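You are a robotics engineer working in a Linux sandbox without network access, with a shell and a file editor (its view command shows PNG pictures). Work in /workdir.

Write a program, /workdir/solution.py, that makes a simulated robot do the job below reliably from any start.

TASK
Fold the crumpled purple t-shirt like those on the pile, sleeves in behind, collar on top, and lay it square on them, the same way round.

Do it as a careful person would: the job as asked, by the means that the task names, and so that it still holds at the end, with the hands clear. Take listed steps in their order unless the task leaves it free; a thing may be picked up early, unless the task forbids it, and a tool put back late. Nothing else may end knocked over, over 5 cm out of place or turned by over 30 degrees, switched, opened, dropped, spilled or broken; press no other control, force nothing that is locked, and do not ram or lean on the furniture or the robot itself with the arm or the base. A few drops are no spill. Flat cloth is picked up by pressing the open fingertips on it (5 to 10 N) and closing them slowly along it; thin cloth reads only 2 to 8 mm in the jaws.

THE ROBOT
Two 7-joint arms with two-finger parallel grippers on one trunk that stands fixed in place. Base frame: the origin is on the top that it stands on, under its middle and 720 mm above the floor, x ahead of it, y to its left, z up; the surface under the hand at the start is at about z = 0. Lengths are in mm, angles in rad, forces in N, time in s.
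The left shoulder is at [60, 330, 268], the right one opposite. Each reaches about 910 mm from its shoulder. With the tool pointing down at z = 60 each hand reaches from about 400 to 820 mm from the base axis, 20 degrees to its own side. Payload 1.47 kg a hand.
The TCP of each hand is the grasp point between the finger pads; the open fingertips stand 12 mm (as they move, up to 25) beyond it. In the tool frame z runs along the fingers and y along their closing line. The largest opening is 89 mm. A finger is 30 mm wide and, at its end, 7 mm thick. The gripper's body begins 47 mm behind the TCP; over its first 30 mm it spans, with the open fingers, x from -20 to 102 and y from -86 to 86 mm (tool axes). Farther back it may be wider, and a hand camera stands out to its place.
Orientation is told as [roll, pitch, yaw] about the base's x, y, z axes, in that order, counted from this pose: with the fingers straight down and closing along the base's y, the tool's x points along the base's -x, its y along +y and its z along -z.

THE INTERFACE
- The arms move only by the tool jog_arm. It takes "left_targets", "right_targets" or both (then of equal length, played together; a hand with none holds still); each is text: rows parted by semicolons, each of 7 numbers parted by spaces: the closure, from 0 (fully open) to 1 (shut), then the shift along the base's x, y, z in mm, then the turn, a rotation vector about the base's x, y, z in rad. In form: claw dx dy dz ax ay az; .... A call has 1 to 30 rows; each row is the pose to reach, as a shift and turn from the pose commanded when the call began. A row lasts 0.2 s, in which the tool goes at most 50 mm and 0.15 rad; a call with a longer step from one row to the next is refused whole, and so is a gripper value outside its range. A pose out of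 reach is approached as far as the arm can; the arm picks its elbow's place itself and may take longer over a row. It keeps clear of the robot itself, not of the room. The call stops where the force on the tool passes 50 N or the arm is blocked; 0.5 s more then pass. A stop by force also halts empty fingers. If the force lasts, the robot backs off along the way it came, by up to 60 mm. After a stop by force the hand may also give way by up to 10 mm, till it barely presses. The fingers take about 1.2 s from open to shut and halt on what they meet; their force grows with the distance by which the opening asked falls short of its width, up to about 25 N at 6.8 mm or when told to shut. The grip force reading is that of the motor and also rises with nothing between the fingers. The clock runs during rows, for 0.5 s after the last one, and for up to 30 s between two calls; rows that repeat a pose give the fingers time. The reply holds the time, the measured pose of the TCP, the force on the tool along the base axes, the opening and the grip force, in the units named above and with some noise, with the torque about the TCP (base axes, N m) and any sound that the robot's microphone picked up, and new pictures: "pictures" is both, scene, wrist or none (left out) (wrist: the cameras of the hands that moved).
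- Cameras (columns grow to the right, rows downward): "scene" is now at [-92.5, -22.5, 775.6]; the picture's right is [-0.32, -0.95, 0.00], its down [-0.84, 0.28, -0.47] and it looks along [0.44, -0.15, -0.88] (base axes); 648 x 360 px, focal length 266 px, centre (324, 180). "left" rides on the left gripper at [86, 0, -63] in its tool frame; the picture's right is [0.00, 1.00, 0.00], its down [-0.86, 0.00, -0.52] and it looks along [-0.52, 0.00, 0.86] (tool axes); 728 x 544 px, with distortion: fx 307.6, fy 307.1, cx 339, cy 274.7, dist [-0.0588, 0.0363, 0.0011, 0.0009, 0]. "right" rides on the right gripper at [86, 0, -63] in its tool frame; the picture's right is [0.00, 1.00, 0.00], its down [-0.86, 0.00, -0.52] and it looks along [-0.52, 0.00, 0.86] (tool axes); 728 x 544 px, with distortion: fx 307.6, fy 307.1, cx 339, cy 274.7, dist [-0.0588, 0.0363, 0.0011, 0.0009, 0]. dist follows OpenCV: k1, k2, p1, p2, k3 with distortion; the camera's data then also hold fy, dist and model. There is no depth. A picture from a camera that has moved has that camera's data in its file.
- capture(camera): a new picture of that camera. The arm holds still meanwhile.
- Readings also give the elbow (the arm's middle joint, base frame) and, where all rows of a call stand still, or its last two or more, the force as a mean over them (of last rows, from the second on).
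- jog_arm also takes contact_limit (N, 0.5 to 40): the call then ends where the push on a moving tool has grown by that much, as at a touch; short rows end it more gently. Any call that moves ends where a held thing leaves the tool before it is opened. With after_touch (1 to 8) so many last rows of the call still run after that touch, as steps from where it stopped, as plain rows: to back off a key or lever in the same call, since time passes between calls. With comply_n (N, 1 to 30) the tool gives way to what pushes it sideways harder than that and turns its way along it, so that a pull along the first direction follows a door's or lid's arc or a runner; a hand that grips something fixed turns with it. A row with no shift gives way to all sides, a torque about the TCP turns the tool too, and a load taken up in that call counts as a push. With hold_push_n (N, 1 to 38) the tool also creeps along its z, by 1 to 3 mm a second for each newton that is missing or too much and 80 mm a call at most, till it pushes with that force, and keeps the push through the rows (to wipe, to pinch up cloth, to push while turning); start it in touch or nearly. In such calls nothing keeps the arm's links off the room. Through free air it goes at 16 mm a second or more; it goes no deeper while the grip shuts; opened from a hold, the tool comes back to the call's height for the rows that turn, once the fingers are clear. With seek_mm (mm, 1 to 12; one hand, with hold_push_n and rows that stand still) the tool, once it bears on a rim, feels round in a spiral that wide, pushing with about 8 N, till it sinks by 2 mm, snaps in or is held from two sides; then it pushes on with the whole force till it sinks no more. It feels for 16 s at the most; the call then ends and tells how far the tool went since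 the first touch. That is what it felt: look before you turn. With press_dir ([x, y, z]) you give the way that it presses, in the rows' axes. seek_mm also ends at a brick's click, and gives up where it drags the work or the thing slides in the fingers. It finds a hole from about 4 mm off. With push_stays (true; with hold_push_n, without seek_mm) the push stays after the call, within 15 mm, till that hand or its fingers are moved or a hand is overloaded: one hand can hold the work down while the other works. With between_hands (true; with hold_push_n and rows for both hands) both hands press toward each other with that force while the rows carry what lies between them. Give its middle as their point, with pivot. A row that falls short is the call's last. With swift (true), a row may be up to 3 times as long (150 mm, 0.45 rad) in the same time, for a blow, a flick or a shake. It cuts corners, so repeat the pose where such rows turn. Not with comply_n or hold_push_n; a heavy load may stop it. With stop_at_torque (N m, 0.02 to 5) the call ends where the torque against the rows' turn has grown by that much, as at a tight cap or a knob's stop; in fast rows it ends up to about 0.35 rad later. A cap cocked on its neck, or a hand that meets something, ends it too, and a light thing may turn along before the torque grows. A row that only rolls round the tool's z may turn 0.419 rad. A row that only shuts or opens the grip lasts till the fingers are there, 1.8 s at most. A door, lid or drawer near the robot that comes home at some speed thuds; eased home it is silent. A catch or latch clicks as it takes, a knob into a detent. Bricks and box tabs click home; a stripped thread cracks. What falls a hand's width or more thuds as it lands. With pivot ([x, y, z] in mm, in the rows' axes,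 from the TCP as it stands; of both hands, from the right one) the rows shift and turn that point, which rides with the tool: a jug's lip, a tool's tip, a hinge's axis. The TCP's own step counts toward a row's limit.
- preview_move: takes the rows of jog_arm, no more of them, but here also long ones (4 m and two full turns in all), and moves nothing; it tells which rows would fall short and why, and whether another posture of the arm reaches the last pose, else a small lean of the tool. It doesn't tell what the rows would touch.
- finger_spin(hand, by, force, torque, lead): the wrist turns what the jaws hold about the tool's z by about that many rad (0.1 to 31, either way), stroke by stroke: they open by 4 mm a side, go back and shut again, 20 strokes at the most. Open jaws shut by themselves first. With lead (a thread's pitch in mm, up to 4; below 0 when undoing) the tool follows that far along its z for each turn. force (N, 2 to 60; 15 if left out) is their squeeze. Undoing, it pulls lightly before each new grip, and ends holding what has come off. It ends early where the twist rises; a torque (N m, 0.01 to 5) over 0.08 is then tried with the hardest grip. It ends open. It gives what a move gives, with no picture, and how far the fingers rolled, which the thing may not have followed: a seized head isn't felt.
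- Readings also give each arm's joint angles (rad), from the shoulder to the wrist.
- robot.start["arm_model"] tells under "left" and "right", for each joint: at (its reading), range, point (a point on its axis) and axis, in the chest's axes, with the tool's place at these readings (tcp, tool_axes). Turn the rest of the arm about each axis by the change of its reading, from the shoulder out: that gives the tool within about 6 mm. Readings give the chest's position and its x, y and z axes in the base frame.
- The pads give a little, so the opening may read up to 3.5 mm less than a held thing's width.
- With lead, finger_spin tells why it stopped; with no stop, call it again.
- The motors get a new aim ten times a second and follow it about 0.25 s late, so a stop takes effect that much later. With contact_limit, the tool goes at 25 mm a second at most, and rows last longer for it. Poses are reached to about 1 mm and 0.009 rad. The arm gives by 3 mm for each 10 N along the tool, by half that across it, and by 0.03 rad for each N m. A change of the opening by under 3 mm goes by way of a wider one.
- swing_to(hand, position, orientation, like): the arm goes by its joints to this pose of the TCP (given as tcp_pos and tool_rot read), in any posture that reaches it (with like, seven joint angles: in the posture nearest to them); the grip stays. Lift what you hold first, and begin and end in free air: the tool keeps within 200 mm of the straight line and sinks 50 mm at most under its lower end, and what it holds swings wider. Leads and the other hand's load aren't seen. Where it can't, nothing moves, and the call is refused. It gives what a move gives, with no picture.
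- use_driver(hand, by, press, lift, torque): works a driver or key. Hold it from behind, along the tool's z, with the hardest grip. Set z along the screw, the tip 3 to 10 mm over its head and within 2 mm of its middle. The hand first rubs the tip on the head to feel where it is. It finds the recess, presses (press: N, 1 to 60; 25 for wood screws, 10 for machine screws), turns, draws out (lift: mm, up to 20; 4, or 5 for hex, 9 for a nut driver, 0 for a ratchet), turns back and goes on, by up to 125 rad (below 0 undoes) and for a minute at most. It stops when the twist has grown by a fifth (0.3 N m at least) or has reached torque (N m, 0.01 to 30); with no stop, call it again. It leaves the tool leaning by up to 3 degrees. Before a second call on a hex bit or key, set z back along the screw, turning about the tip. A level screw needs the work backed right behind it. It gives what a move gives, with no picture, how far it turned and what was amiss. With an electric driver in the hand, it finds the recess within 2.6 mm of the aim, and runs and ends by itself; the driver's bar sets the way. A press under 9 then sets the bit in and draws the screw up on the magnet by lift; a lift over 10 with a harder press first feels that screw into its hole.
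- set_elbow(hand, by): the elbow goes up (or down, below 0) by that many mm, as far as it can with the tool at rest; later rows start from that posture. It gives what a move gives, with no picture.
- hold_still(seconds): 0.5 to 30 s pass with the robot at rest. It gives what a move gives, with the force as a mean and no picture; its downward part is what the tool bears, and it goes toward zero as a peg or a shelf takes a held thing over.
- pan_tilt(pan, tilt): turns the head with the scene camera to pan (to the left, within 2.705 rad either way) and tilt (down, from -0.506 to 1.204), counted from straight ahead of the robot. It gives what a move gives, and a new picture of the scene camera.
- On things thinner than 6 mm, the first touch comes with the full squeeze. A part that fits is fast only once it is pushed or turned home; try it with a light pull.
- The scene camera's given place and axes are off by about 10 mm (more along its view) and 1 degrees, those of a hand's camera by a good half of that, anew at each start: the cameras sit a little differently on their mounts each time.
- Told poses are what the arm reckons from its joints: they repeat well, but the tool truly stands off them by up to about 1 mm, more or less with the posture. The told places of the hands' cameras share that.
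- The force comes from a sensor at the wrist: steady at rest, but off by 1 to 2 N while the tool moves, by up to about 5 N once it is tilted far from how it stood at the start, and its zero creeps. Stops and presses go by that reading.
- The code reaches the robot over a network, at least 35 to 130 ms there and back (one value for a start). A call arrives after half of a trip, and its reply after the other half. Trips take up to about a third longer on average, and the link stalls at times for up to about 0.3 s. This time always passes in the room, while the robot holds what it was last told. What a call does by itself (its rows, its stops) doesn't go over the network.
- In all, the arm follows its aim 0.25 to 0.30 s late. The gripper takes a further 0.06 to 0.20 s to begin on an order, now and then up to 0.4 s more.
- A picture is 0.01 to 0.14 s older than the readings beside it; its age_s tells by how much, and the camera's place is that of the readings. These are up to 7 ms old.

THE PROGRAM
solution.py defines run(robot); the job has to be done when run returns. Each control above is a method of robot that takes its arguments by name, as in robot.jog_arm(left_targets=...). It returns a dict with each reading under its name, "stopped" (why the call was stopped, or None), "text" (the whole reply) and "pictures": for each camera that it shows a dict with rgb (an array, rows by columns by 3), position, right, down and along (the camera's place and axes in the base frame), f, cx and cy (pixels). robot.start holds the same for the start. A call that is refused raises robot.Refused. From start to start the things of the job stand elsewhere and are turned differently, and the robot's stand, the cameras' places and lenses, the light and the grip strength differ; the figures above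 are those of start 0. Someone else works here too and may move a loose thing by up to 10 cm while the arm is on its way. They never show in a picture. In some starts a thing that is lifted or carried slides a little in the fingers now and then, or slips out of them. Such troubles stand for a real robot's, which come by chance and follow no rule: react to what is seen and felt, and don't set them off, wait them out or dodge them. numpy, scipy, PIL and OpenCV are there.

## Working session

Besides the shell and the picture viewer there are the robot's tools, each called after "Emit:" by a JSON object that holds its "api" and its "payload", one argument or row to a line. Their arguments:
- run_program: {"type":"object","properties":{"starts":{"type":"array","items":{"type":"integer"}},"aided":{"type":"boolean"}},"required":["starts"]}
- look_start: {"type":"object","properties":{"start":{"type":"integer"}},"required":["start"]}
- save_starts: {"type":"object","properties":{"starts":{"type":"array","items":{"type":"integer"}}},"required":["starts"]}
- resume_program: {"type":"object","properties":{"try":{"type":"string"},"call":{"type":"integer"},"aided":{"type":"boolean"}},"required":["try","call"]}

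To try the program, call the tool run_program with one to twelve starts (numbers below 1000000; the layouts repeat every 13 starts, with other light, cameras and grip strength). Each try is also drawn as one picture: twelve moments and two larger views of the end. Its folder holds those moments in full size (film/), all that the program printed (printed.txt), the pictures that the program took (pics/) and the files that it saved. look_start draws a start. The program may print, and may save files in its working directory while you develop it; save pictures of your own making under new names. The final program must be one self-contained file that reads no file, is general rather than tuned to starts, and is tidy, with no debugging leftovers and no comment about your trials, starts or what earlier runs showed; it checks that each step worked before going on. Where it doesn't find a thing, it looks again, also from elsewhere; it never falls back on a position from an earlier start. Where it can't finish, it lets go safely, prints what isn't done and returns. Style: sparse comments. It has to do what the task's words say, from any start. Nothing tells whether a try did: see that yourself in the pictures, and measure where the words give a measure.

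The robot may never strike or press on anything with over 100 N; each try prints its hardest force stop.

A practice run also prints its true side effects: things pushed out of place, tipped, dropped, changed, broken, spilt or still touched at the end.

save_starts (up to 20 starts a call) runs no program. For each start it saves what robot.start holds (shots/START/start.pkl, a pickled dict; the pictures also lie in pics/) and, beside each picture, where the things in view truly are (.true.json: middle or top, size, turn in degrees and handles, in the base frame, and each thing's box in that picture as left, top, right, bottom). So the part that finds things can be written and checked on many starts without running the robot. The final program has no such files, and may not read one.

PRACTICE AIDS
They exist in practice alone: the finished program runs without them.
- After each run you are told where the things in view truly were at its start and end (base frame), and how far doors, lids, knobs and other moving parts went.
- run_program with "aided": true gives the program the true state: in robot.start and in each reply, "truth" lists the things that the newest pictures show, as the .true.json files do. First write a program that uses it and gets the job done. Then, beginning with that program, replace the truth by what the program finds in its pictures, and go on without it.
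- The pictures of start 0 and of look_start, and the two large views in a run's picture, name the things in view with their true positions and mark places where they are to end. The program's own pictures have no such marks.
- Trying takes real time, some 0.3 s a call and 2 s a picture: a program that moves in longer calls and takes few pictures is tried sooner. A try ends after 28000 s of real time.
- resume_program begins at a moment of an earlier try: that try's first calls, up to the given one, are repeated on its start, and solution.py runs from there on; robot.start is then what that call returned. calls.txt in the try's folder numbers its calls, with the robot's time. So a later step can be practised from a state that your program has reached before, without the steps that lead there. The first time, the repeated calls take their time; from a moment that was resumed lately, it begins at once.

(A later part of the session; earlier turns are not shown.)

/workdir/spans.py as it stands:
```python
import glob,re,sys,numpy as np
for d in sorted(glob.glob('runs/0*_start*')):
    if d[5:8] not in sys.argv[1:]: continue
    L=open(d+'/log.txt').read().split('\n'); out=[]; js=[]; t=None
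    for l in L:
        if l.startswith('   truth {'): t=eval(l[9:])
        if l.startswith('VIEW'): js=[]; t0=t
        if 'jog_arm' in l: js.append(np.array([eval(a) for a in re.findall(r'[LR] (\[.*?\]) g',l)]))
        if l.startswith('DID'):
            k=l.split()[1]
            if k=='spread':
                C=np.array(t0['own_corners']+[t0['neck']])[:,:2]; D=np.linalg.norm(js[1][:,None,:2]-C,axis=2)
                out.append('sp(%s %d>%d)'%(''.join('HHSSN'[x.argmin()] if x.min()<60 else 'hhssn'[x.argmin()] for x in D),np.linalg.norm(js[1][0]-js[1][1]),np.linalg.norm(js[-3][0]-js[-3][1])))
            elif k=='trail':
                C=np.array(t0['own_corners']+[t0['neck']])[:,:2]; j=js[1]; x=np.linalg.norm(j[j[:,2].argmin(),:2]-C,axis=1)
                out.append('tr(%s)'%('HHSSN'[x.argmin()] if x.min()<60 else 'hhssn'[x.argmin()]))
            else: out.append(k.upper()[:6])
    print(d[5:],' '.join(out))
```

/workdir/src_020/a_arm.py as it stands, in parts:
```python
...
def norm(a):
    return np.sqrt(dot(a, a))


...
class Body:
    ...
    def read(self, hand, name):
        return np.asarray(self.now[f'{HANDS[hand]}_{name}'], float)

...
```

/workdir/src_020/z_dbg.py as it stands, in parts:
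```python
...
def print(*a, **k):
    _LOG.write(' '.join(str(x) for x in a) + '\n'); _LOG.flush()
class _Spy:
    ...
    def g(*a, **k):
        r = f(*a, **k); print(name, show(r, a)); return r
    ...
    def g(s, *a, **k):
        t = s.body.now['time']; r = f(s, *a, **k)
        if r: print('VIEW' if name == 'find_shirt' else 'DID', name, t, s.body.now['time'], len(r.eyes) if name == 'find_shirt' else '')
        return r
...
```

```bash
cd /workdir && python spans.py 021; python sides.py; cat rec3.py half.py pinches.py
```

```text
021_start39 tr(S) sp(SS 485>515) FLATTE FOLD_H FOLD_S
021_start40 tr(S) sp(SS 474>504) FLATTE FOLD_H FOLD_S
021_start44 tr(S) sp(HS 524>545) FLATTE FOLD_H FOLD_S
021_start46 tr(S) sp(SH 481>509) FLATTE FOLD_H FOLD_S
021_start47 tr(S) sp(HS 497>505) FLATTE FOLD_H sp(SS 392>401) FLATTE FOLD_H FOLD_S
021_start50 tr(S) sp(SS 491>514) FOLD_H FOLD_S
021_start51 tr(S) sp(HS 512>539) FLATTE FOLD_H FOLD_S tr(s) sp(Hn 460>489) sp(Hn 450>457) tr(H) sp(HS 491>538) FLATTE FOLD_H FOLD_S
021_start55 MAKE_R tr(S) sp(SH 480>509) sp(sH 393>422) tr(N) tr(N) sp(NH 440>470) sp(SH 371>382) sp(nH 420>470) tr(h) sp(nH 465>474) sp(NH 413>462) tr(h) sp(nh 460>487) sp(NH 418>429) tr(h) sp(Nh 468>496) tr(h) sp(hS 398>427)
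021_start60 tr(S) sp(HS 493>519) FLATTE FOLD_H FOLD_S tr(s) tr(S) sp(HS 495>522) FLATTE sp(nH 389>478) sp(SH 460>487) tr(H) sp(SH 530>543)
021_start62 MAKE_R tr(S) sp(HS 500>528) FLATTE FLATTE FOLD_H sp(Ss 363>377) tr(H) sp(sH 512>517) tr(N) sp(Nh 384>434) tr(S) FLATTE sp(NH 377>488) tr(H) sp(SH 484>531) tr(N)
021_start68 MAKE_R tr(S) sp(SS 456>485) FLATTE FOLD_H FOLD_S
021_start75 MAKE_R tr(S) sp(HS 508>538) FLATTE FOLD_H sp(Ss 374>387) sp(HS 367>458) tr(S) FLATTE FLATTE FLATTE FOLD_H sp(HS 353>388) sp(HS 379>449) tr(S) sp(SS 466>495) FLATTE FLATTE FOLD_H sp(SH 358>392)
015_start1    [-223.   11.    7.] gap collar 0.0 fold 7.7 hem beyond pinch [ -21. -128.] ['0.03', '0.01'] 
015_start12   [-224.    8.    2.] gap collar 7.1 fold 6.9 hem beyond pinch [39.  9.] ['0.64', '-0.21'] [-138.77 -136.26] [ 99.55 108.7 ] [(array([-47.27, -32.31]), np.float64(0.07622156460553065))]
015_start4    [-225.    5.    2.] gap collar 6.9 fold 7.5 hem beyond pinch [25. 35.] ['-1.09', '0.48'] [-102.75 -126.21] [141.04 133.73] [(array([ 61.43, -31.28]), np.float64(-0.07858558972676599))]
016_start1    [-258.    3.    1.] gap collar 7.1 fold 8.0 hem beyond pinch [-16.  -1.] ['-0.71', '0.38'] [-111.43 -134.04] [116.61 128.58] [(array([ -5.41, -15.95]), np.float64(0.0983548895517985))]
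016_start12   [-256.   -1.    1.] gap collar 6.9 fold 6.0 hem beyond pinch [  3. -12.] ['0.46', '-0.12'] [-111.65 -141.6 ] [111.29 122.44] [(array([  1.85, -20.5 ]), np.float64(0.052010634734925176))]
016_start2    [-254.    1.    2.] gap collar 6.9 fold 7.1 hem beyond pinch [-19. -29.] ['-0.72', '0.33'] [-120.01 -133.78] [104.09 130.47] [(array([-3.61, -9.42]), np.float64(0.0719786508878073))]
016_start5    [-252.    1.    1.] gap collar 7.7 fold 6.5 hem beyond pinch [9. 8.] ['0.56', '-0.12'] [-108.75 -148.39] [113.68 122.39] [(array([ -4.12, -23.47]), np.float64(0.049790894190470336))]
016_start8    [-256.    2.    3.] gap collar 6.0 fold 6.5 hem beyond pinch [ -3. -21.] ['-0.11', '-2.05'] [-114.59 -136.76] [111.36 120.49] [(array([  2.36, -15.77]), np.float64(0.04617718378702795))]
016_start9    [-222.   -2.    2.] gap collar 4.0 fold 4.4 hem beyond pinch [-69.  33.] ['0.27', '-0.25'] [-119.19 -134.41] [115.28 128.  ] [(array([  0.7 , -16.76]), np.float64(-0.05821818431218473))]
016_start9    [-255.    4.    2.] gap collar 6.0 fold 6.8 hem beyond pinch [-18. -23.] ['-0.49', '0.34'] [-119.19 -134.41] [115.28 128.  ] [(array([  0.7 , -16.76]), np.float64(-0.05821818431218473))]
018_start1    [-258.    3.    1.]  ['-0.69', '0.37'] 
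019_start15   [-241.    9.    2.] gap collar 6.8 fold 7.3 hem beyond pinch [-7. 18.] ['-0.42', '0.37'] [-121.21 -141.37] [ 98.98 114.98] 
019_start17   [-243.   11.    1.] gap collar 6.7 fold 5.9 hem beyond pinch [ 4. 40.] ['-1.12', '0.38'] [ -99.95 -130.93] [110.93 124.56] 
019_start18   [-241.   12.    2.] gap collar 6.8 fold 5.6 hem beyond pinch [ 27. -34.] ['0.30', '-0.32'] 
019_start19   [-238.    9.    2.] gap collar 7.5 fold 7.5 hem beyond pinch [18. 38.] ['-0.56', '0.74'] [ -96.49 -130.1 ] [109.78 121.99] 
019_start20   [-256.   -3.    3.] gap collar 6.0 fold 6.0 hem beyond pinch [-42. -28.] ['-1.01', '0.26'] [-115.25 -126.71] [106.18 125.8 ] 
019_start21   [-248.    4.    3.] gap collar 6.4 fold 7.3 hem beyond pinch [ 25. -14.] ['-0.05', '-0.85'] [-114.72 -144.51] [104.93 118.64] 
019_start24   [-234.   17.    1.] gap collar 6.8 fold 6.0 hem beyond pinch [50. 53.] ['-1.09', '0.39'] [-106.74 -128.92] [111.91 123.04] 
019_start3    [-249.    2.    2.] gap collar 7.1 fold 6.1 hem beyond pinch [ 5. -1.] ['-1.14', '0.16'] [-113.35 -132.38] [ 96.35 123.41] 
020_start155  [-248.    6.    1.] gap collar 5.9 fold 7.3 hem beyond pinch [-8. 13.] ['0.85', '-0.22'] [-112.3  -128.66] [114.67 129.98] 
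020_start22   [-245.    5.    1.] gap collar 7.3 fold 6.8 hem beyond pinch [28. 19.] ['-0.59', '0.29'] [-115.  -126.1] [101.21 131.59] 
020_start26   [-244.   12.    2.] gap collar 52.8 fold 53.5 hem beyond pinch [-27.  38.] ['-0.56', '0.79'] [-112.36 -128.62] [110.48 126.86] 
020_start27   [-242.    6.    1.] gap collar 7.2 fold 6.4 hem beyond pinch [ 7. 28.] ['-1.10', '0.39'] [ -99.39 -118.63] [109.96 123.88] 
020_start31   [-243.    6.    2.] gap collar 5.6 fold 6.3 hem beyond pinch [-24.  30.] ['0.81', '-0.21'] [-113.81 -125.23] [104.2  124.33] 
020_start32   [-239.   12.    1.] gap collar 53.1 fold 53.1 hem beyond pinch [-5. 38.] ['-0.55', '0.77'] [-109.49 -128.32] [122.34 117.7 ] 
020_start34   [-249.    8.    3.] gap collar 1.9 fold 6.5 hem beyond pinch [ 15. -13.] ['-0.07', '-2.20'] [-109.03 -173.33] [ 96.77 125.09] 
020_start34   [-265.   -2.    6.] gap collar 1.5 fold 6.8 hem beyond pinch [-38. -51.] ['-0.12', '-2.00'] [-113.66 -165.72] [ 95.69 118.54] 
020_start36   [-257.    0.    8.] gap collar 7.2 fold 7.2 hem beyond pinch [ -14. -265.] ['0.06', '0.03'] 
020_start36   [-258.   -3.    8.] gap collar 5.9 fold 4.0 hem beyond pinch [ -28. -279.] ['-0.05', '0.34'] 
020_start37   [-248.    1.    4.] gap collar 6.7 fold 6.7 hem beyond pinch [-29. -25.] ['-0.97', '0.36'] [-109.89 -130.29] [111.94 123.21] 
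020_start42   [-242.    4.    4.] gap collar 7.6 fold 6.5 hem beyond pinch [-6. -2.] ['-0.16', '-0.76'] [-118.92 -125.08] [111.33 121.95] 
020_start49   [-244.    1.    8.] gap collar 6.7 fold 5.9 hem beyond pinch [-26.  -9.] ['-0.13', '-0.85'] [-115.95 -125.95] [113.12 124.86] 
021_start39   [-236.   14.    2.] gap collar 53.6 fold 52.8 hem beyond pinch [20. 44.] ['-0.56', '0.81'] [-106.81 -127.26] [115.56 123.68] 
021_start40   [-237.   11.    2.] gap collar 6.8 fold 4.8 hem beyond pinch [35. 30.] ['-1.18', '0.37'] [ -98.14 -129.99] [110.07 122.96] 
021_start44   [-246.   10.    1.] gap collar 6.5 fold 6.5 hem beyond pinch [-13.  27.] ['0.83', '-0.22'] [-106.64 -126.43] [103.84 131.54] 
021_start46   [-250.    3.    1.] gap collar 6.6 fold 7.0 hem beyond pinch [ 21. -32.] ['-1.06', '0.44'] [-111.46 -123.6 ] [110.05 131.34] 
021_start47   [-236.   12.    1.] gap collar 6.1 fold 6.8 hem beyond pinch [ 5. 27.] ['-0.12', '-2.14'] [-126.8  -130.21] [ 96.36 118.83] 
021_start50   [-242.    5.    1.] gap collar 7.2 fold 6.8 hem beyond pinch [29. 34.] ['-1.03', '0.37'] [-114.75 -122.11] [106.44 127.  ] 
021_start51   [-251.    9.    1.] gap collar 5.9 fold 6.3 hem beyond pinch [-30. -42.] ['0.81', '-0.15'] [-103.46 -145.55] [111.35 126.  ] 
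021_start51   [-249.    7.    2.] gap collar 6.6 fold 8.8 hem beyond pinch [-14. -28.] ['0.50', '-0.07'] [-112.33 -126.32] [117.02 128.41] 
021_start60   [-240.    5.    4.] gap collar 4.4 fold 5.9 hem beyond pinch [ -9. -12.] ['0.07', '0.07'] [-118.53 -151.12] [104.81 116.26] 
021_start60   [-242.    7.    1.] gap collar 7.3 fold 7.9 hem beyond pinch [12.  8.] ['-0.05', '-0.83'] [-118.53 -151.12] [104.81 116.26] 
021_start68   [-247.    4.    3.] gap collar 6.8 fold 6.0 hem beyond pinch [ 25. -10.] ['-1.15', '0.19'] [-113.67 -125.17] [109.21 131.63] 
import sys,pickle,zlib,time,builtins
from trec import *
P=builtins.print
S={e['name']:e for e in pickle.load(open('set.pkl','rb'))}
PRE={**pickle.load(open('pre0.pkl','rb')),**pickle.load(open('pre1.pkl','rb'))}
def getv(n):
    v=View.__new__(View); v.__dict__.update(pickle.loads(zlib.decompress(PRE[n]))); v.depth=depth_in(v.cloth); v.z=6; return v
def show(n,marks,txt,res=3.0):
    e=S[n]; pics=[remounted(load(f),e['err'][int('right' in f)]) for f in e['files']]
    return draw(e,getv(n),pics,marks,txt,R=320,res=res)
from rec3 import *
import trec
names=[n for n in S if n in PRE]+['']*2
for a,b in zip(names,names[1:]):
    if not a: continue
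    v=getv(a); log=[]; trec.print=lambda *x: log.append(np.round(x[1:],2).tolist())
    h=find_half(v); sh=find_shoulders(v); t=S[a]['truth']; far=norm(np.array(t['own_corners'])[:2]-t['neck']).max()
    if h or S[a]['after']=='fold_half' or (sh and far<400): P(a.ljust(11),S[a]['after'].ljust(10),'HALF' if h else '    ','SHOULDERS' if sh else '',round(far),log)
import sys,re,glob
from tools import *
# pinches.py out run starts kinds [R res]: view before each step of these kinds with the pinch spots, and the view after it
out,run=sys.argv[1],sys.argv[2]; ims=[]; kinds=sys.argv[4].split(','); R=int(sys.argv[5]) if len(sys.argv)>5 else 330; res=float(sys.argv[6]) if len(sys.argv)>6 else 1.4
exec(''.join(open(f'src/{n}.py').read() for n in ('a_arm','b_see')))
def rect(pic,c):
    u=np.arange(R,-R,-res); X,Y=np.meshgrid(c[0]+u,c[1]+u,indexing='ij')
    im=cv2.remap(pic['rgb'],project(pic,np.dstack([X,Y,X*0+6]).astype(np.float32)),None,cv2.INTER_CUBIC)[:,:,::-1]
    return np.clip(im*1.3,0,255).astype(np.uint8)
for k in sys.argv[3].split(','):
    r=run
    if ':' in k: r,k=k.split(':')
    d=f'runs/{r}_start{k}'; T=open(d+'/log.txt').read(); m=re.search(r'mount_errors \[\[(.*?)\]\n \[(.*?)\]\]',T)
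    err=np.array([[float(x) for x in g.split()] for g in m.groups()])/[57,57,57,1,1,1]
    pics=sorted(glob.glob(d+'/pics/*.png')); nums=[int(p.split('/')[-1][:3]) for p in pics if 'scene' not in p]; caps=[x for x in nums if nums.count(x)==1]
    cs=None; pend=None; got=[]
    for l in T.split('\n'):
        if '>> taken' in l: got.append(caps.pop(0))
        m=re.search(r"own_corners': (\[\[.*?\]\]).*neck': (\[.*?\])",l)
        if m: cs=np.array(eval(m.group(1))+[eval(m.group(2))])
        if 'jog_arm' in l: js.append([(np.array(eval(a)),float(g)) for a,g in re.findall(r'[LR] (\[.*?\]) g(\S+)',l)]) if 'js' in globals() else 0
        if l.startswith('VIEW'):
            n=got[-int(l.split()[-1])]; f=[p for p in pics if int(p.split('/')[-1][:3])==n][-1]; pic=remounted(load(f),err[int('right' in f)])
            c=cs[:4,:2].mean(0) if cs is not None else np.array([330,0.]); im=rect(pic,c); js=[]
            px=lambda p,c=c:(int((c[1]+R-p[1])/res),int((c[0]+R-p[0])/res))
            if cs is not None:
                for p,t in zip(cs,'HHSSN'): cv2.putText(im,t,(px(p)[0]-4,px(p)[1]+4),0,0.45,(255,255,255),1)
            cv2.putText(im,f's{k} {n}',(3,14),0,0.5,(0,255,255),1)
            if pend is not None:
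                a=im.copy()
                for p,g in pend: cv2.circle(a,px(p),5,(255,255,0),1)
                if len(sys.argv)<=7: ims.append(a)
                pend=None
        if l.startswith('DID') and l.split()[1] in kinds:
            j=[i for i,x in enumerate(js) if any(g<12 and p[2]<45 and g>0.3 for p,g in x)]
            j=[i for i in j if all(g<12 for p,g in js[i])] or j
            for p,g in js[j[0]]:
                cv2.circle(im,px(p),4,(0,0,255),-1); cv2.putText(im,str(g),px(p+[8,-8,0]),0,0.5,(0,255,255),1)
            cv2.putText(im,l.split()[1],(3,32),0,0.5,(0,255,255),1); ims.append(im); pend=js[-2]
cv2.imwrite(out,grid(ims,int(1900*res/R/2))); print(len(ims))
```

```bash
cd /workdir && python pinches.py v/a.png 021 55 trail,spread 330 1.8 x
```

```text
18
```

View /workdir/v/a.png

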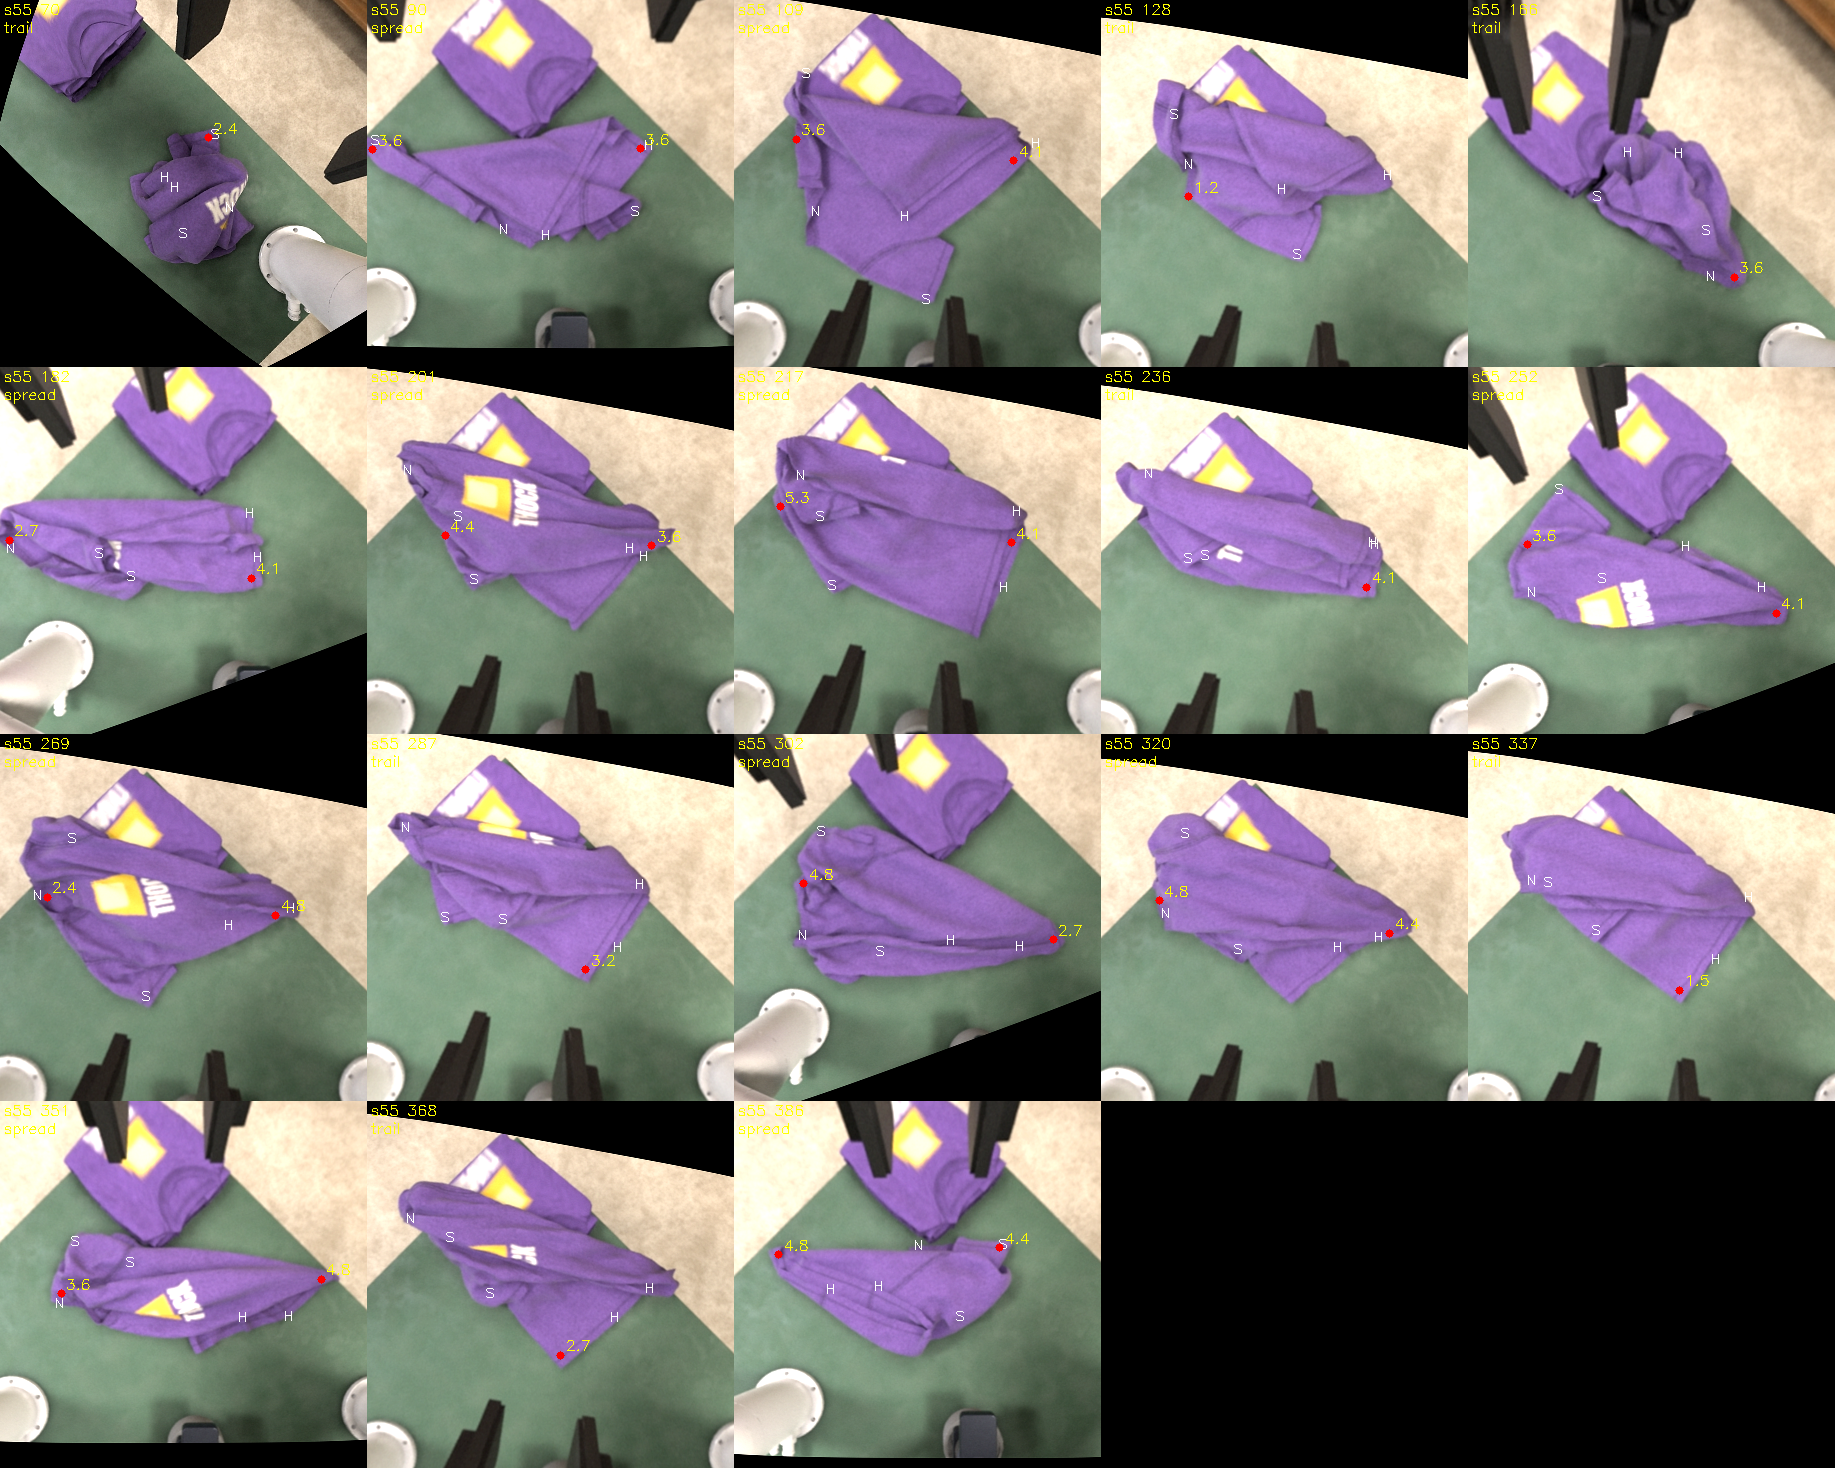

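```bash
cd /workdir && python spans.py 015 016 019 020 | sed 's/FLATTE/FL/g; s/FOLD_H/HALF/g; s/FOLD_S/SIDES/g; s/MAKE_R/R/' | cut -c1-330
```

```text
015_start0 
015_start1 
015_start10 
015_start11 
015_start12 
015_start2 
015_start3 
015_start4 
015_start5 
015_start7 
015_start8 
015_start9 
016_start0 tr(S) sp(SS 473>501) FL HALF sp(SS 432>440)
016_start1 tr(S) sp(SS 466>496) FL HALF SIDES
016_start11 tr(S) FL HALF sp(SS 410>427) FL HALF sp(Hs 382>396) tr(H)
016_start12 tr(S) sp(HS 507>533) FL HALF sp(SS 409>417) FL HALF SIDES
016_start2 tr(S) sp(SS 499>524) FL HALF SIDES
016_start4 tr(S) sp(SS 498>526) FL FL HALF FL HALF sp(sH 393>402)
016_start5 tr(S) sp(HS 506>532) FL HALF sp(SS 421>430) FL HALF SIDES
016_start7 tr(S) sp(SS 494>522) FL HALF sp(Ss 395>407) tr(H) sp(HS 505>531) FL
016_start8 tr(S) sp(HS 499>524) FL HALF sp(SS 397>406) FL HALF SIDES
016_start9 tr(S) FL HALF sp(SH 395>407) HALF SIDES
019_start10 R tr(S) sp(HS 517>543) tr(h) sp(hS 396>426) sp(SS 438>466) tr(s) sp(sH 425>452) tr(s)
019_start13 tr(S) sp(SS 486>498) sp(SH 521>548) tr(h) sp(hS 406>457) sp(hN 458>490) tr(S) sp(SS 504>513) sp(SH 516>545) FL HALF
019_start15 tr(S) sp(SH 495>522) FL HALF FL FL sp(SS 395>406) HALF SIDES
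019_start16 R tr(S) sp(SS 473>500) tr(s) sp(SS 407>436) FL tr(S) sp(SH 484>491)
019_start17 tr(S) sp(SS 474>503) FL HALF SIDES
019_start18 tr(S) sp(HS 502>531) FL HALF tr(s) tr(H) tr(h) sp(hS 445>495) sp(SS 444>473) tr(h)
019_start19 tr(S) sp(SS 488>518) FL HALF SIDES
019_start20 tr(S) sp(SS 477>504) FL HALF SIDES
019_start21 tr(S) sp(HS 497>525) HALF SIDES tr(s) tr(H) sp(Nh 426>455) sp(nh 440>468) tr(n) sp(nh 437>484)
019_start23 R tr(S) sp(SS 470>497) sp(HS 458>505) tr(S) sp(SH 482>508) tr(H) sp(HS 528>545) sp(SS 446>474) tr(s)
019_start24 tr(S) sp(SS 489>516) FL HALF SIDES
019_start3 R tr(S) sp(SS 467>475) FL HALF SIDES
020_start155 tr(S) sp(HS 516>543) FL sp(sH 458>490) tr(H) sp(HS 469>516) sp(HS 484>512) tr(H) sp(HS 483>510) sp(SS 477>506) HALF SIDES
020_start22 tr(S) sp(SS 487>511) HALF SIDES
020_start26 tr(S) sp(SS 480>510) FL HALF sp(SS 407>417) HALF SIDES
020_start27 tr(S) sp(SS 477>526) FL HALF SIDES
020_start29 R tr(S) FL sp(SS 347>361) HALF sp(Ss 410>420) HALF tr(H) sp(SH 462>490) FL sp(NH 360>406) tr(H) sp(NH 449>458) sp(sH 441>490)
020_start31 tr(S) sp(HS 505>511) FL HALF SIDES
020_start32 tr(S) sp(sS 412>423) FL HALF SIDES
020_start34 tr(S) sp(HS 498>505) FL HALF SIDES tr(H) sp(nH 468>475) tr(S) sp(SH 518>543) FL HALF SIDES tr(h) sp(nH 481>510) tr(N) sp(NH 486>493)
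020_start36 R tr(S) sp(HS 498>526) FL HALF FL FL sp(sS 361>372) tr(H) sp(HS 450>498) sp(Ss 375>404) tr(H) sp(Hs 477>505) sp(hS 389>419)
020_start37 tr(S) sp(SH 490>493) FL sp(SH 433>502) FL tr(H) sp(SH 508>533) FL FL HALF SIDES
020_start42 R tr(S) sp(SS 475>503) sp(HS 452>498) FL tr(S) sp(SS 482>489) sp(HS 456>487) tr(S) sp(SH 481>507) FL HALF SIDES
020_start49 R tr(S) sp(HS 505>532) FL HALF SIDES
```

```bash
cd /workdir && grep -v '^#\|taken\|truth' runs/021_start55/log.txt | cut -c1-200 | sed -n 1,40p; cat trec.py | head -60; cat mkset.py mkset2.py pre.py
```

```text
mount_errors [[ -0.04  -0.09  -0.15  -3.25  -3.08 -12.1 ]
 [ -0.14   0.21  -0.14  -1.22   0.25   0.08]]
VIEW find_shirt 49.0 56.0 1
dock (np.float32(2.4291613), [(0, np.float64(-45.0)), (1, np.float64(-45.0))])
DID make_room 56.0 90.7 
VIEW find_shirt 90.7 97.8 1
find_shoulders None
find_hem None
search 1.39 ground 0.22 [240. 478.] 84 [1.32 0.   0.  ]
search 1.00 ground 0.17 [344. 340.] 85 [   1.32    0.   -110.  ]
DID trail 97.8 124.4 
VIEW find_shirt 124.4 132.6 1
find_shoulders None
find_hem None
search 3.17 ground 0.02 [523.  11.] -16 [60.    1.   -1.57 -1.57]
why 
why 
DID spread 132.6 166.6 
VIEW find_shirt 166.6 171.6 1
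face 0.00432481662921253 [0. 0.] [0.]
find_shoulders None
find_hem None
search 2.92 ground 0.01 [535.   3.] -14 [60.    1.   -1.57 -1.57]
why 
why 
DID spread 171.6 205.4 
VIEW find_shirt 205.4 210.2 1
find_shoulders [412. 230.] 118
find_hem None
search 0.61 ground 0.13 [ 211. -143.] -99 [6.27 0.   0.  ]
search 0.50 ground 0.05 [316. 349.] 89 [   6.27    0.   -110.  ]
DID trail 210.2 247.9 
VIEW find_shirt 247.9 257.6 1
find_shoulders None
find_hem None
search 0.66 ground 0.05 [348. 347.] 84 [   6.28    0.   -110.  ]
search 0.50 ground 0.05 [317. 350.] 89 [   6.28    0.   -110.  ]
a move was stopped: stopped in row 21 (right hand): the held thing left the tool; the commanded pose is now the measured one
VIEW find_shirt 283.5 290.9 1
find_shoulders None
import sys,pickle
from tools import *
exec(''.join(open(f'src/{n}.py').read() for n in ('a_arm','b_see')))
_p=print
def print(*a): pass
things=np.any([norm(GRID - at) < r for at, r in zip((*SHOULDERS[:, :2], 0), (76, 76, 64))], 0)
def make(e):
    pics=[remounted(load(f),e['err'][int('right' in f)]) for f in e['files']]; k=e['k']%13
    pile=Pose(e['pile'][:2],np.radians(e['pile'][2]+90)); table=hull_mask(np.load(f'v/table{0 if k==6 else k}.npy'))
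    return View(pics,6).single_out(pile,table&~things),pics,pile,table
def draw(e,v,pics,marks,text,R=340,res=2.15):
    c=GRID[v.cloth]; c=(c.min(0)+c.max(0))/2
    ims=[top(p,c[0]-R,c[0]+R,c[1]-R,c[1]+R,res,6)[:,:,::-1].copy() for p in pics]; im=ims[0]
    for j in ims[1:]: im=np.where(im.max(2,keepdims=True)<45,j,im)
    xs=np.arange(c[0]+R,c[0]-R,-res); ys=np.arange(c[1]+R,c[1]-R,-res); G=np.dstack(np.meshgrid(xs,ys,indexing='ij'))
    im=np.clip(im*1.25,0,255).astype(np.uint8); im[sample(v.blind,G)]//=2; im[np.abs(sample(v.depth,G)-1)<1.5]=(255,255,255)
    px=lambda p:(int((c[1]+R-p[1])/res),int((c[0]+R-p[0])/res))
    for P,col in marks:
        for p in P.reshape(-1,2): cv2.circle(im,px(p),2,col,-1)
    for p,t in zip([*e['truth']['own_corners'],e['truth']['neck']],'HHSSN'): cv2.putText(im,t,np.add(px(p),(-4,4)),0,0.4,(0,255,255),1)
    for i,t in enumerate([e['name']]+text): cv2.putText(im,t,(3,14+14*i),0,0.45,(0,255,255),1)
    return im
if __name__=='__main__':
    S=pickle.load(open('set.pkl','rb')); ims=[]
    for e in S:
        if not eval(sys.argv[2]): continue
        v,pics,pile,table=make(e)
        a=match_anywhere(v, outline((SHOULDER, 2), (SLEEVE[:2], 1), (SLEEVE[1:], 0.5)))
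        sh,sl=(a(*outline((line, 1))[:, :2].T) for line in (SHOULDER, SLEEVE))
        shape=outline(([(HALF_WIDTH, 200), (HALF_WIDTH, 0), (0, 0)], 1)); b=match_anywhere(v,shape); hp=b(*shape[:,:2].T)
        t=[f"S {astray(v,sh):.2f} {[round(float(astray(v,x)),2) for x in np.split(sl,2)]} {int(covers(v,a(*patch((-150,-75),(120,120)))))}{int(covers(v,a([-56,56],-5)))} {'OK' if find_shoulders(v) else ''}",f"H {astray(v,hp):.2f} {int(covers(v,b(*patch((20,270),(150,150)))))} {'OK' if find_hem(v) else ''}"]
        ims.append(draw(e,v,pics,[(np.vstack([sh,sl]),(0,0,255)),(hp,(255,200,0))],t))
    cv2.imwrite(sys.argv[1],grid(ims,6)); _p(len(ims))
import sys,re,glob,zlib
from tools import *
exec(''.join(open(f'src/{n}.py').read() for n in ('a_arm','b_see')))
out=[]
for run in sys.argv[2:]:
  for d in sorted(glob.glob(f'runs/{run}_start*')):
    k=int(d.split('start')[1]); T=open(d+'/log.txt').read(); m=re.search(r'mount_errors \[\[(.*?)\]\n \[(.*?)\]\]',T)
    err=np.array([[float(x) for x in g.split()] for g in m.groups()])/[57,57,57,1,1,1]
    pics=sorted(glob.glob(d+'/pics/*.png')); nums=[int(p.split('/')[-1][:3]) for p in pics if 'scene' not in p]; caps=[x for x in nums if nums.count(x)==1]
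    table=hull_mask(np.load(f'v/table{0 if k%13==6 else k%13}.npy')); things=np.any([norm(GRID - at) < r for at, r in zip((*SHOULDERS[:, :2], 0), (64, 64, 52))], 0)
    got=[]; did=''
    for l in T.split('\n'):
        if '>> taken' in l: n=caps.pop(0); got.append([p for p in pics if int(p.split('/')[-1][:3])==n][-1])
        m=re.match(r'   truth pile (\[.*\]) (.*)',l)
        if m and eval(m.group(1))[2]>20: pile=(*eval(m.group(1))[:2],float(m.group(2)))
        if l.startswith('   truth {'): t=eval(l[9:])
        if l.startswith('DID'): did=l.split()[1]
        if l.startswith('VIEW'):
            w=l.split(); fs=got[-(int(w[4]) if len(w)>4 else 1):]
            out.append(dict(name=f'{run[1:]}s{k} {n}',files=fs,err=err,pile=pile,k=k,truth=t,after=did)); did=''
pickle.dump(out,open(sys.argv[1],'wb')); print(len(out))
import sys,re,glob
from tools import *
out=pickle.load(open('set.pkl','rb')); out=[e for e in out if e['name'][:2] in('16','19','20')]
for run in ('013','014','015'):
  for d in sorted(glob.glob(f'runs/{run}_start*')):
    k=int(d.split('start')[1]); T=open(d+'/log.txt').read(); m=re.search(r'mount_errors \[\[(.*?)\]\n \[(.*?)\]\]',T)
    err=np.array([[float(x) for x in g.split()] for g in m.groups()])/[57,57,57,1,1,1] if m else np.zeros((2,6))
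    pics=sorted(glob.glob(d+'/pics/*.png')); nums=[int(p.split('/')[-1][:3]) for p in pics if 'scene' not in p]; caps=[x for x in nums if nums.count(x)==1]
    L=T.split('\n'); last=None; pile=None; f=None; cnt=0
    if sum('>> taken' in l for l in L)!=len(caps): print(d,'mismatch',sum('>> taken' in l for l in L),len(caps)); continue
    for l in L:
        if '>> taken' in l: n=caps.pop(0); f=[p for p in pics if int(p.split('/')[-1][:3])==n][-1]
        elif l.startswith('#'): f=None
        m=re.match(r'   truth pile (\[.*\]) (.*)',l)
        if m and eval(m.group(1))[2]>20: pile=(*eval(m.group(1))[:2],float(m.group(2)))
        if l.startswith('   truth {') and f and pile:
            t=eval(l[9:]); P=np.array(t['own_corners']+[t['neck']]); c=json.load(open(f[:-4]+'.json'))
            uv=project(c,P)
            if last is not None and np.abs(P-last).max()<15: continue
            if c['position'][2]<300 or not((uv>10)&(uv<[718,430])).all() or P[:,2].min()>30: continue
            last=P; cnt+=1
            if cnt>1: out.append(dict(name=f'{run[1:]}s{k} {n}',files=[f],err=err,pile=pile,k=k,truth=t,after='?'))
pickle.dump(out,open('set.pkl','wb')); print(len(out))
import sys,pickle,zlib
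from trec import *
S=pickle.load(open('set.pkl','rb')); out={}
for e in S[int(sys.argv[1])::2]:
    v,pics,pile,table=make(e)
    if not v.cloth.any(): continue
    out[e['name']]=zlib.compress(pickle.dumps(dict(cloth=v.cloth,blind=v.blind,kind=v.kind,yellow=v.yellow,white=v.white)),1)
pickle.dump(out,open(f'pre{sys.argv[1]}.pkl','wb'))
```

```bash
cd /workdir && sed -i "s/('16','19','20')/('16','19','20','21')/" mkset2.py && (python mkset.py set.pkl 016 019 020 021 && python mkset2.py && (python pre.py 0 & python pre.py 1; wait)) > v/pre.log 2>&1 &
cd /workdir; for r in 021_start47 021_start60 020_start34 019_start21 016_start8; do echo == $r; grep -n -A14 '^side ' runs/$r/log.txt | grep 'side\|jog_arm\|truth pile' | cut -c1-260 | sed 's/F\[[^]]*\] //g' | head -9; done
```

```text
== 021_start47
257:side -48.0 [21.43 12.37 21.41 11.49  1.24 10.77  2.12 10.71 20.55  9.99 20.82 10.47  0.67 10.75  2.1  10.67]
265-   truth pile [570.0, -66.0, 31.0] 137.0
266-   truth pile [573.0, -67.0, 10.0] 134.0
267-#155 jog_arm real 12 t=360.9 L [363.5, -183.2, 29.6] g53.2 q3=0.04 q7=0.74 R [190.0, -153.9, 31.2] g53.2 q3=-0.04 q7=1.59 
268-#156 jog_arm real 65 t=368.4 L [362.9, -184.4, 30.5] g6.8 q3=0.05 q7=0.73 R [190.8, -152.9, 31.3] g6.1 q3=-0.04 q7=1.58 
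269-#157 jog_arm real 56 t=374.6 L [657.7, -13.2, 455.4] g6.1 q3=-0.21 q7=1.06 R [548.7, -153.4, 462.7] g3.4 q3=-1.40 q7=-0.20 
270-#158 jog_arm real 44 t=380.1 L [696.6, -48.4, 79.2] g6.1 q3=-0.12 q7=0.90 R [581.0, -181.0, 81.5] g3.4 q3=-2.14 q7=-0.13 
271-#159 jog_arm real 13 t=381.5 L [696.5, -48.4, 79.7] g30.8 q3=-0.12 q7=0.90 R [581.1, -181.1, 81.6] g30.8 q3=-2.14 q7=-0.13 
== 021_start60
194:side -48.0 [21.01 11.56 21.03 10.64  4.33 11.17  6.3  11.2  20.27  9.47 20.57  9.85  1.08 10.57  1.33 10.48]
201-   truth pile [569.0, -66.0, 31.0] 136.0
202-   truth pile [573.0, -67.0, 10.0] 134.0
203-#115 jog_arm real 5 t=259.8 L [365.5, -102.8, 29.5] g53.7 q3=0.06 q7=0.83 R [185.6, -120.5, 29.9] g53.7 q3=0.07 q7=1.49 
204-#116 jog_arm real 43 t=263.4 L [366.5, -103.1, 30.6] g5.9 q3=0.06 q7=0.83 R [185.8, -119.5, 31.2] g4.4 q3=0.07 q7=1.48 
206-#117 jog_arm real 19 t=265.2 L [366.7, -103.2, 30.8] g31.2 q3=0.06 q7=0.83 R [185.8, -119.5, 31.2] g4.4 q3=0.07 q7=1.48 
207-#118 jog_arm real 16 t=266.9 L [365.5, -101.6, 190.8] g31.2 q3=0.07 q7=0.91 R [185.8, -119.5, 31.2] g4.4 q3=0.07 q7=1.48 
208-#119 jog_arm real 16 t=269.0 L [364.9, -102.6, 191.0] g31.2 q3=0.07 q7=0.91 R [185.7, -118.7, 32.5] g31.2 q3=0.06 q7=1.47 
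227:side -65.61588184561145 [21.35 11.86 21.55 11.4   2.45 11.68  4.02 11.73 20.2   9.59 20.58 10.26  1.36 11.6   2.37 11.58]
== 020_start34
156:side [21.25 11.71 21.08 10.65  5.19 11.2   7.7  11.25 20.73  9.79 20.88 10.36  0.85 10.54  1.01 10.45]
163-   truth pile [569.0, -66.0, 31.0] 136.0
164-   truth pile [573.0, -67.0, 10.0] 134.0
165-#93 jog_arm real 5 t=219.7 L [357.4, -111.1, 29.8] g52.8 q3=0.06 q7=0.84 R [169.3, -122.4, 30.4] g53.2 q3=0.03 q7=1.52 
166-#94 jog_arm real 41 t=223.1 L [357.7, -112.4, 31.1] g6.5 q3=0.06 q7=0.84 R [169.4, -121.6, 31.0] g1.9 q3=0.03 q7=1.51 
167-#95 jog_arm real 72 t=230.2 L [656.9, -15.2, 455.4] g5.7 q3=-0.13 q7=1.10 R [540.3, -160.3, 462.8] g1.9 q3=-1.46 q7=-0.27 
168-#96 jog_arm real 59 t=235.6 L [695.9, -48.4, 80.2] g5.7 q3=-0.07 q7=0.95 R [570.7, -188.7, 80.8] g1.9 q3=-2.20 q7=-0.19 
169-#97 jog_arm real 16 t=237.0 L [696.0, -48.6, 80.6] g31.5 q3=-0.07 q7=0.95 R [571.1, -188.6, 80.8] g30.8 q3=-2.21 q7=-0.18 
170-#98 jog_arm real 10 t=238.4 L [695.0, -47.6, 190.8] g31.5 q3=-0.10 q7=1.02 R [570.4, -189.0, 194.6] g30.8 q3=-1.89 q7=-0.38 
== 019_start21
132:side [21.36 11.12 20.96 10.52  3.71 11.1   5.95 11.13 20.76 10.33 20.07 10.38  0.93 10.53  1.05 10.44]
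139-   truth pile [569.0, -66.0, 31.0] 136.0
140-   truth pile [573.0, -67.0, 10.0] 134.0
141-#80 jog_arm real 6 t=192.4 L [373.6, -103.4, 29.7] g53.2 q3=0.06 q7=0.86 R [187.6, -125.7, 30.2] g53.2 q3=0.04 q7=1.36 
142-#81 jog_arm real 77 t=199.6 L [373.7, -104.3, 31.1] g7.3 q3=0.06 q7=0.87 R [187.9, -124.4, 31.8] g6.4 q3=0.04 q7=1.36 
143-#82 jog_arm real 79 t=206.9 L [660.1, -11.0, 455.7] g6.8 q3=-0.10 q7=1.09 R [542.6, -156.3, 462.6] g4.8 q3=-1.39 q7=-0.59 
144-#83 jog_arm real 67 t=212.2 L [699.4, -45.3, 80.7] g6.4 q3=-0.05 q7=0.96 R [573.9, -184.2, 82.0] g4.8 q3=-0.85 q7=-1.13 
145-#84 jog_arm real 18 t=213.6 L [699.5, -45.3, 80.4] g31.2 q3=-0.05 q7=0.96 R [573.9, -184.3, 81.9] g30.8 q3=-0.85 q7=-1.13 
146-#85 jog_arm real 15 t=215.8 L [698.1, -44.2, 191.4] g31.2 q3=-0.08 q7=1.02 R [573.5, -184.2, 194.9] g30.8 q3=-1.10 q7=-0.87 
== 016_start8
246:side [10.98 21.31 10.56 11.32  0.86 11.31 10.56 20.86 10.53 11.3   0.82 11.25]
254-   truth pile [569.0, -66.0, 31.0] 136.0
255-   truth pile [573.0, -67.0, 10.0] 134.0
256-#148 jog_arm real 7 t=358.2 L [366.2, -152.7, 29.3] g53.5 q3=0.05 q7=0.71 R [172.7, -121.0, 30.0] g53.5 q3=-0.04 q7=1.80 
257-#149 jog_arm real 53 t=365.6 L [366.2, -154.6, 30.9] g6.5 q3=0.05 q7=0.71 R [173.5, -119.8, 30.2] g6.0 q3=-0.04 q7=1.80 
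258-#150 jog_arm real 33 t=371.9 L [663.5, -8.0, 455.5] g6.5 q3=-0.19 q7=1.09 R [541.5, -160.7, 462.3] g5.2 q3=-1.42 q7=-0.16 
259-#151 jog_arm real 29 t=377.2 L [701.6, -43.1, 80.5] g6.0 q3=-0.11 q7=0.95 R [573.8, -189.3, 81.9] g5.2 q3=-2.05 q7=-0.06 
260-#152 jog_arm real 10 t=378.7 L [701.6, -43.0, 80.4] g30.8 q3=-0.11 q7=0.95 R [573.7, -189.4, 81.7] g31.2 q3=-2.05 q7=-0.06 
```

```bash
cd /workdir && cat > sides2.py <<'E'
import glob,re,sys,numpy as np
for d in sorted(glob.glob('runs/0*_start*')):
    if d[5:8]<(sys.argv[1] if len(sys.argv)>1 else '016'): continue
    try: L=open(d+'/log.txt').read().split('\n')
    except: continue
    for i,l in enumerate(L):
        if l.startswith('side '):
            half=[x for x in L[:i] if x.startswith('half')][-1].split()[1:]
            tr=[x for x in L[:i] if 'own_corners' in x]
            e=[j for j in range(i,len(L)) if L[j].startswith(('DID','VIEW'))]
            if not e or 'fold_sides' not in L[e[0]]: continue
            js=[x for x in L[i:e[0]] if 'jog_arm' in x]
            P=[re.findall(r'[LR] (\[.*?\]) g(\S+) F(\[.*?\]) q3=(\S+)',j) for j in js]
            P=[p for p in P if float(p[0][1])<15 and float(p[1][1])<15]
            p=np.array([eval(x[0])[:2] for x in P[0]]); c=0
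            if tr: c=int(np.argmin(np.linalg.norm(p-eval(tr[-1].strip()[6:])['neck'][:2],axis=1)))
            ins=[x for x in L[i:] if x.startswith('inspect')]
            sp=[round(float(np.linalg.norm(np.subtract(eval(q[0][0]),eval(q[1][0]))))) for q in P]
            F=np.array([eval(x[2]) for x in P[1]]); u=np.subtract(eval(P[1][0][0]),eval(P[1][1][0])); u/=np.linalg.norm(u)
            print(d[5:].replace('_start','s').ljust(8),f'L{int(d.split("start")[1])%13:<2}',np.round([float(x) for x in half[:3]]),'LR'[c],'collar',*[q[c][1] for q in P],'fold',*[q[1-c][1] for q in P],sp,'pull %.1f'%((F[1]-F[0])@u/2),np.round([float(x) for x in re.findall(r'-?\d+\.\d*',re.sub(r'\[\[.*|\[\(.*','',ins[0]))]) if ins else '')
E
python sides2.py
```

```text
016s1    L1  [-258.    3.    1.] R collar 7.1 6.8 6.8 6.8 fold 8.0 7.7 7.7 7.7 [199, 205, 205, 198] pull 0.5 [-111. -134.  117.  129.]
016s12   L12 [-256.   -1.    1.] L collar 6.9 6.4 6.4 6.4 fold 6.0 5.5 5.5 5.5 [194, 189, 189, 196] pull 1.6 [-112. -142.  111.  122.]
016s2    L2  [-254.    1.    2.] R collar 6.9 6.4 6.0 fold 7.1 6.9 7.1 [193, 199, 196] pull 0.2 [-120. -134.  104.  130.]
016s5    L5  [-252.    1.    1.] L collar 7.7 7.1 7.1 fold 6.5 4.8 4.8 [193, 187, 193] pull 1.0 [-109. -148.  114.  122.]
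016s8    L8  [-256.    2.    3.] R collar 6.0 5.2 5.2 fold 6.5 6.5 6.0 [196, 196, 194] pull 0.2 [-115. -137.  111.  120.]
016s9    L9  [-255.    4.    2.] R collar 6.0 6.0 6.0 fold 6.8 6.8 6.8 [193, 196, 196] pull -0.4 [-119. -134.  115.  128.]
019s15   L2  [-241.    9.    2.] R collar 6.8 6.5 5.9 fold 7.3 6.5 6.5 [181, 185, 185] pull 0.3 [-121. -141.   99.  115.]
019s17   L4  [-243.   11.    1.] R collar 6.7 6.4 6.4 6.4 fold 5.9 5.3 5.3 5.3 [183, 193, 193, 184] pull 1.3 [-100. -131.  111.  125.]
019s19   L6  [-238.    9.    2.] R collar 7.5 7.2 7.2 7.2 fold 7.5 6.5 6.5 6.8 [181, 184, 184, 180] pull 0.4 [ -96. -130.  110.  122.]
019s20   L7  [-256.   -3.    3.] R collar 6.0 5.6 5.6 fold 6.0 5.6 6.0 [194, 199, 197] pull 0.5 [-115. -127.  106.  126.]
019s21   L8  [-248.    4.    3.] R collar 6.4 4.8 4.8 fold 7.3 6.8 6.4 [187, 187, 187] pull 0.6 [-115. -145.  105.  119.]
019s24   L11 [-234.   17.    1.] R collar 6.8 6.4 6.4 fold 6.0 6.0 6.0 [177, 177, 174] pull -0.1 [-107. -129.  112.  123.]
019s3    L3  [-249.    2.    2.] R collar 7.1 6.8 6.8 6.8 fold 6.1 5.4 5.4 5.4 [194, 191, 191, 195] pull 0.5 [-113. -132.   96.  123.]
020s155  L12 [-248.    6.    1.] L collar 5.9 5.9 5.6 5.6 fold 7.3 6.9 6.9 6.9 [187, 181, 181, 193] pull 0.4 [-112. -129.  115.  130.]
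020s22   L9  [-245.    5.    1.] R collar 7.3 6.8 6.8 fold 6.8 6.8 6.8 [184, 189, 188] pull 0.1 [-115. -126.  101.  132.]
020s26   L0  [-244.   12.    2.] R collar 7.3 6.9 6.9 6.9 fold 7.6 6.9 6.9 6.9 [186, 190, 189, 186] pull 0.5 [-112. -129.  110.  127.]
020s27   L1  [-242.    6.    1.] R collar 7.2 6.4 6.4 fold 6.4 5.6 6.0 [182, 191, 184] pull 0.8 [ -99. -119.  110.  124.]
020s31   L5  [-243.    6.    2.] L collar 5.6 4.9 4.9 4.5 fold 6.3 5.9 5.9 5.9 [183, 179, 178, 188] pull 0.7 [-114. -125.  104.  124.]
020s32   L6  [-239.   12.    1.] R collar 8.2 7.6 7.6 7.6 fold 6.9 6.3 6.3 6.3 [182, 184, 184, 181] pull 0.6 [-109. -128.  122.  118.]
020s34   L8  [-249.    8.    3.] R collar 1.9 1.9 1.9 fold 6.5 5.7 5.7 [189, 186, 188] pull 0.8 [-109. -173.   97.  125.]
020s34   L8  [-265.   -2.    6.] R collar 1.5 1.5 1.5 fold 6.8 6.1 6.1 [203, 204, 202] pull 0.1 [-114. -166.   96.  119.]
020s37   L11 [-248.    1.    4.] R collar 6.7 6.7 6.4 fold 6.7 6.4 6.4 [188, 190, 189] pull -0.1 [-110. -130.  112.  123.]
020s42   L3  [-242.    4.    4.] R collar 7.6 7.2 7.2 fold 6.5 6.0 5.5 [187, 186, 185] pull 0.3 [-119. -125.  111.  122.]
020s49   L10 [-244.    1.    8.] R collar 6.7 6.7 6.7 fold 5.9 5.6 5.6 [185, 186, 185] pull -0.1 [-116. -126.  113.  125.]
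021s39   L0  [-236.   14.    2.] R collar 8.0 7.2 7.2 7.2 fold 6.8 6.4 6.4 6.4 [178, 181, 181, 179] pull 0.2 [-107. -127.  116.  124.]
021s40   L1  [-237.   11.    2.] R collar 6.8 6.4 6.4 fold 4.8 4.8 4.8 [179, 186, 180] pull 0.5 [ -98. -130.  110.  123.]
021s44   L5  [-246.   10.    1.] L collar 6.5 6.5 6.5 6.5 fold 6.5 5.2 5.2 5.6 [185, 180, 181, 191] pull 0.8 [-107. -126.  104.  132.]
021s46   L7  [-250.    3.    1.] R collar 6.6 6.6 6.2 fold 7.0 7.0 7.0 [190, 191, 186] pull 0.9 [-111. -124.  110.  131.]
021s47   L8  [-236.   12.    1.] R collar 6.1 3.4 3.4 fold 6.8 6.1 6.1 [175, 178, 176] pull 0.3 [-127. -130.   96.  119.]
021s50   L11 [-242.    5.    1.] R collar 7.2 6.5 6.5 fold 6.8 6.5 6.8 [183, 186, 183] pull 0.7 [-115. -122.  106.  127.]
021s51   L12 [-251.    9.    1.] L collar 5.9 5.6 5.6 5.6 fold 6.3 4.9 4.9 4.9 [192, 179, 179, 188] pull 0.5 [-103. -146.  111.  126.]
021s51   L12 [-249.    7.    2.] L collar 6.6 5.9 5.9 5.9 fold 8.8 8.0 7.7 7.7 [189, 180, 179, 187] pull 0.4 [-112. -126.  117.  128.]
021s60   L8  [-242.    7.    1.] R collar 7.3 6.8 6.8 fold 7.9 7.7 7.3 [167, 167, 165] pull -0.6 [-119. -151.  105.  116.]
021s68   L3  [-247.    4.    3.] R collar 6.8 6.5 6.5 6.5 fold 6.0 5.2 5.2 5.2 [184, 184, 185, 184] pull 0.8 [-114. -125.  109.  132.]
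```

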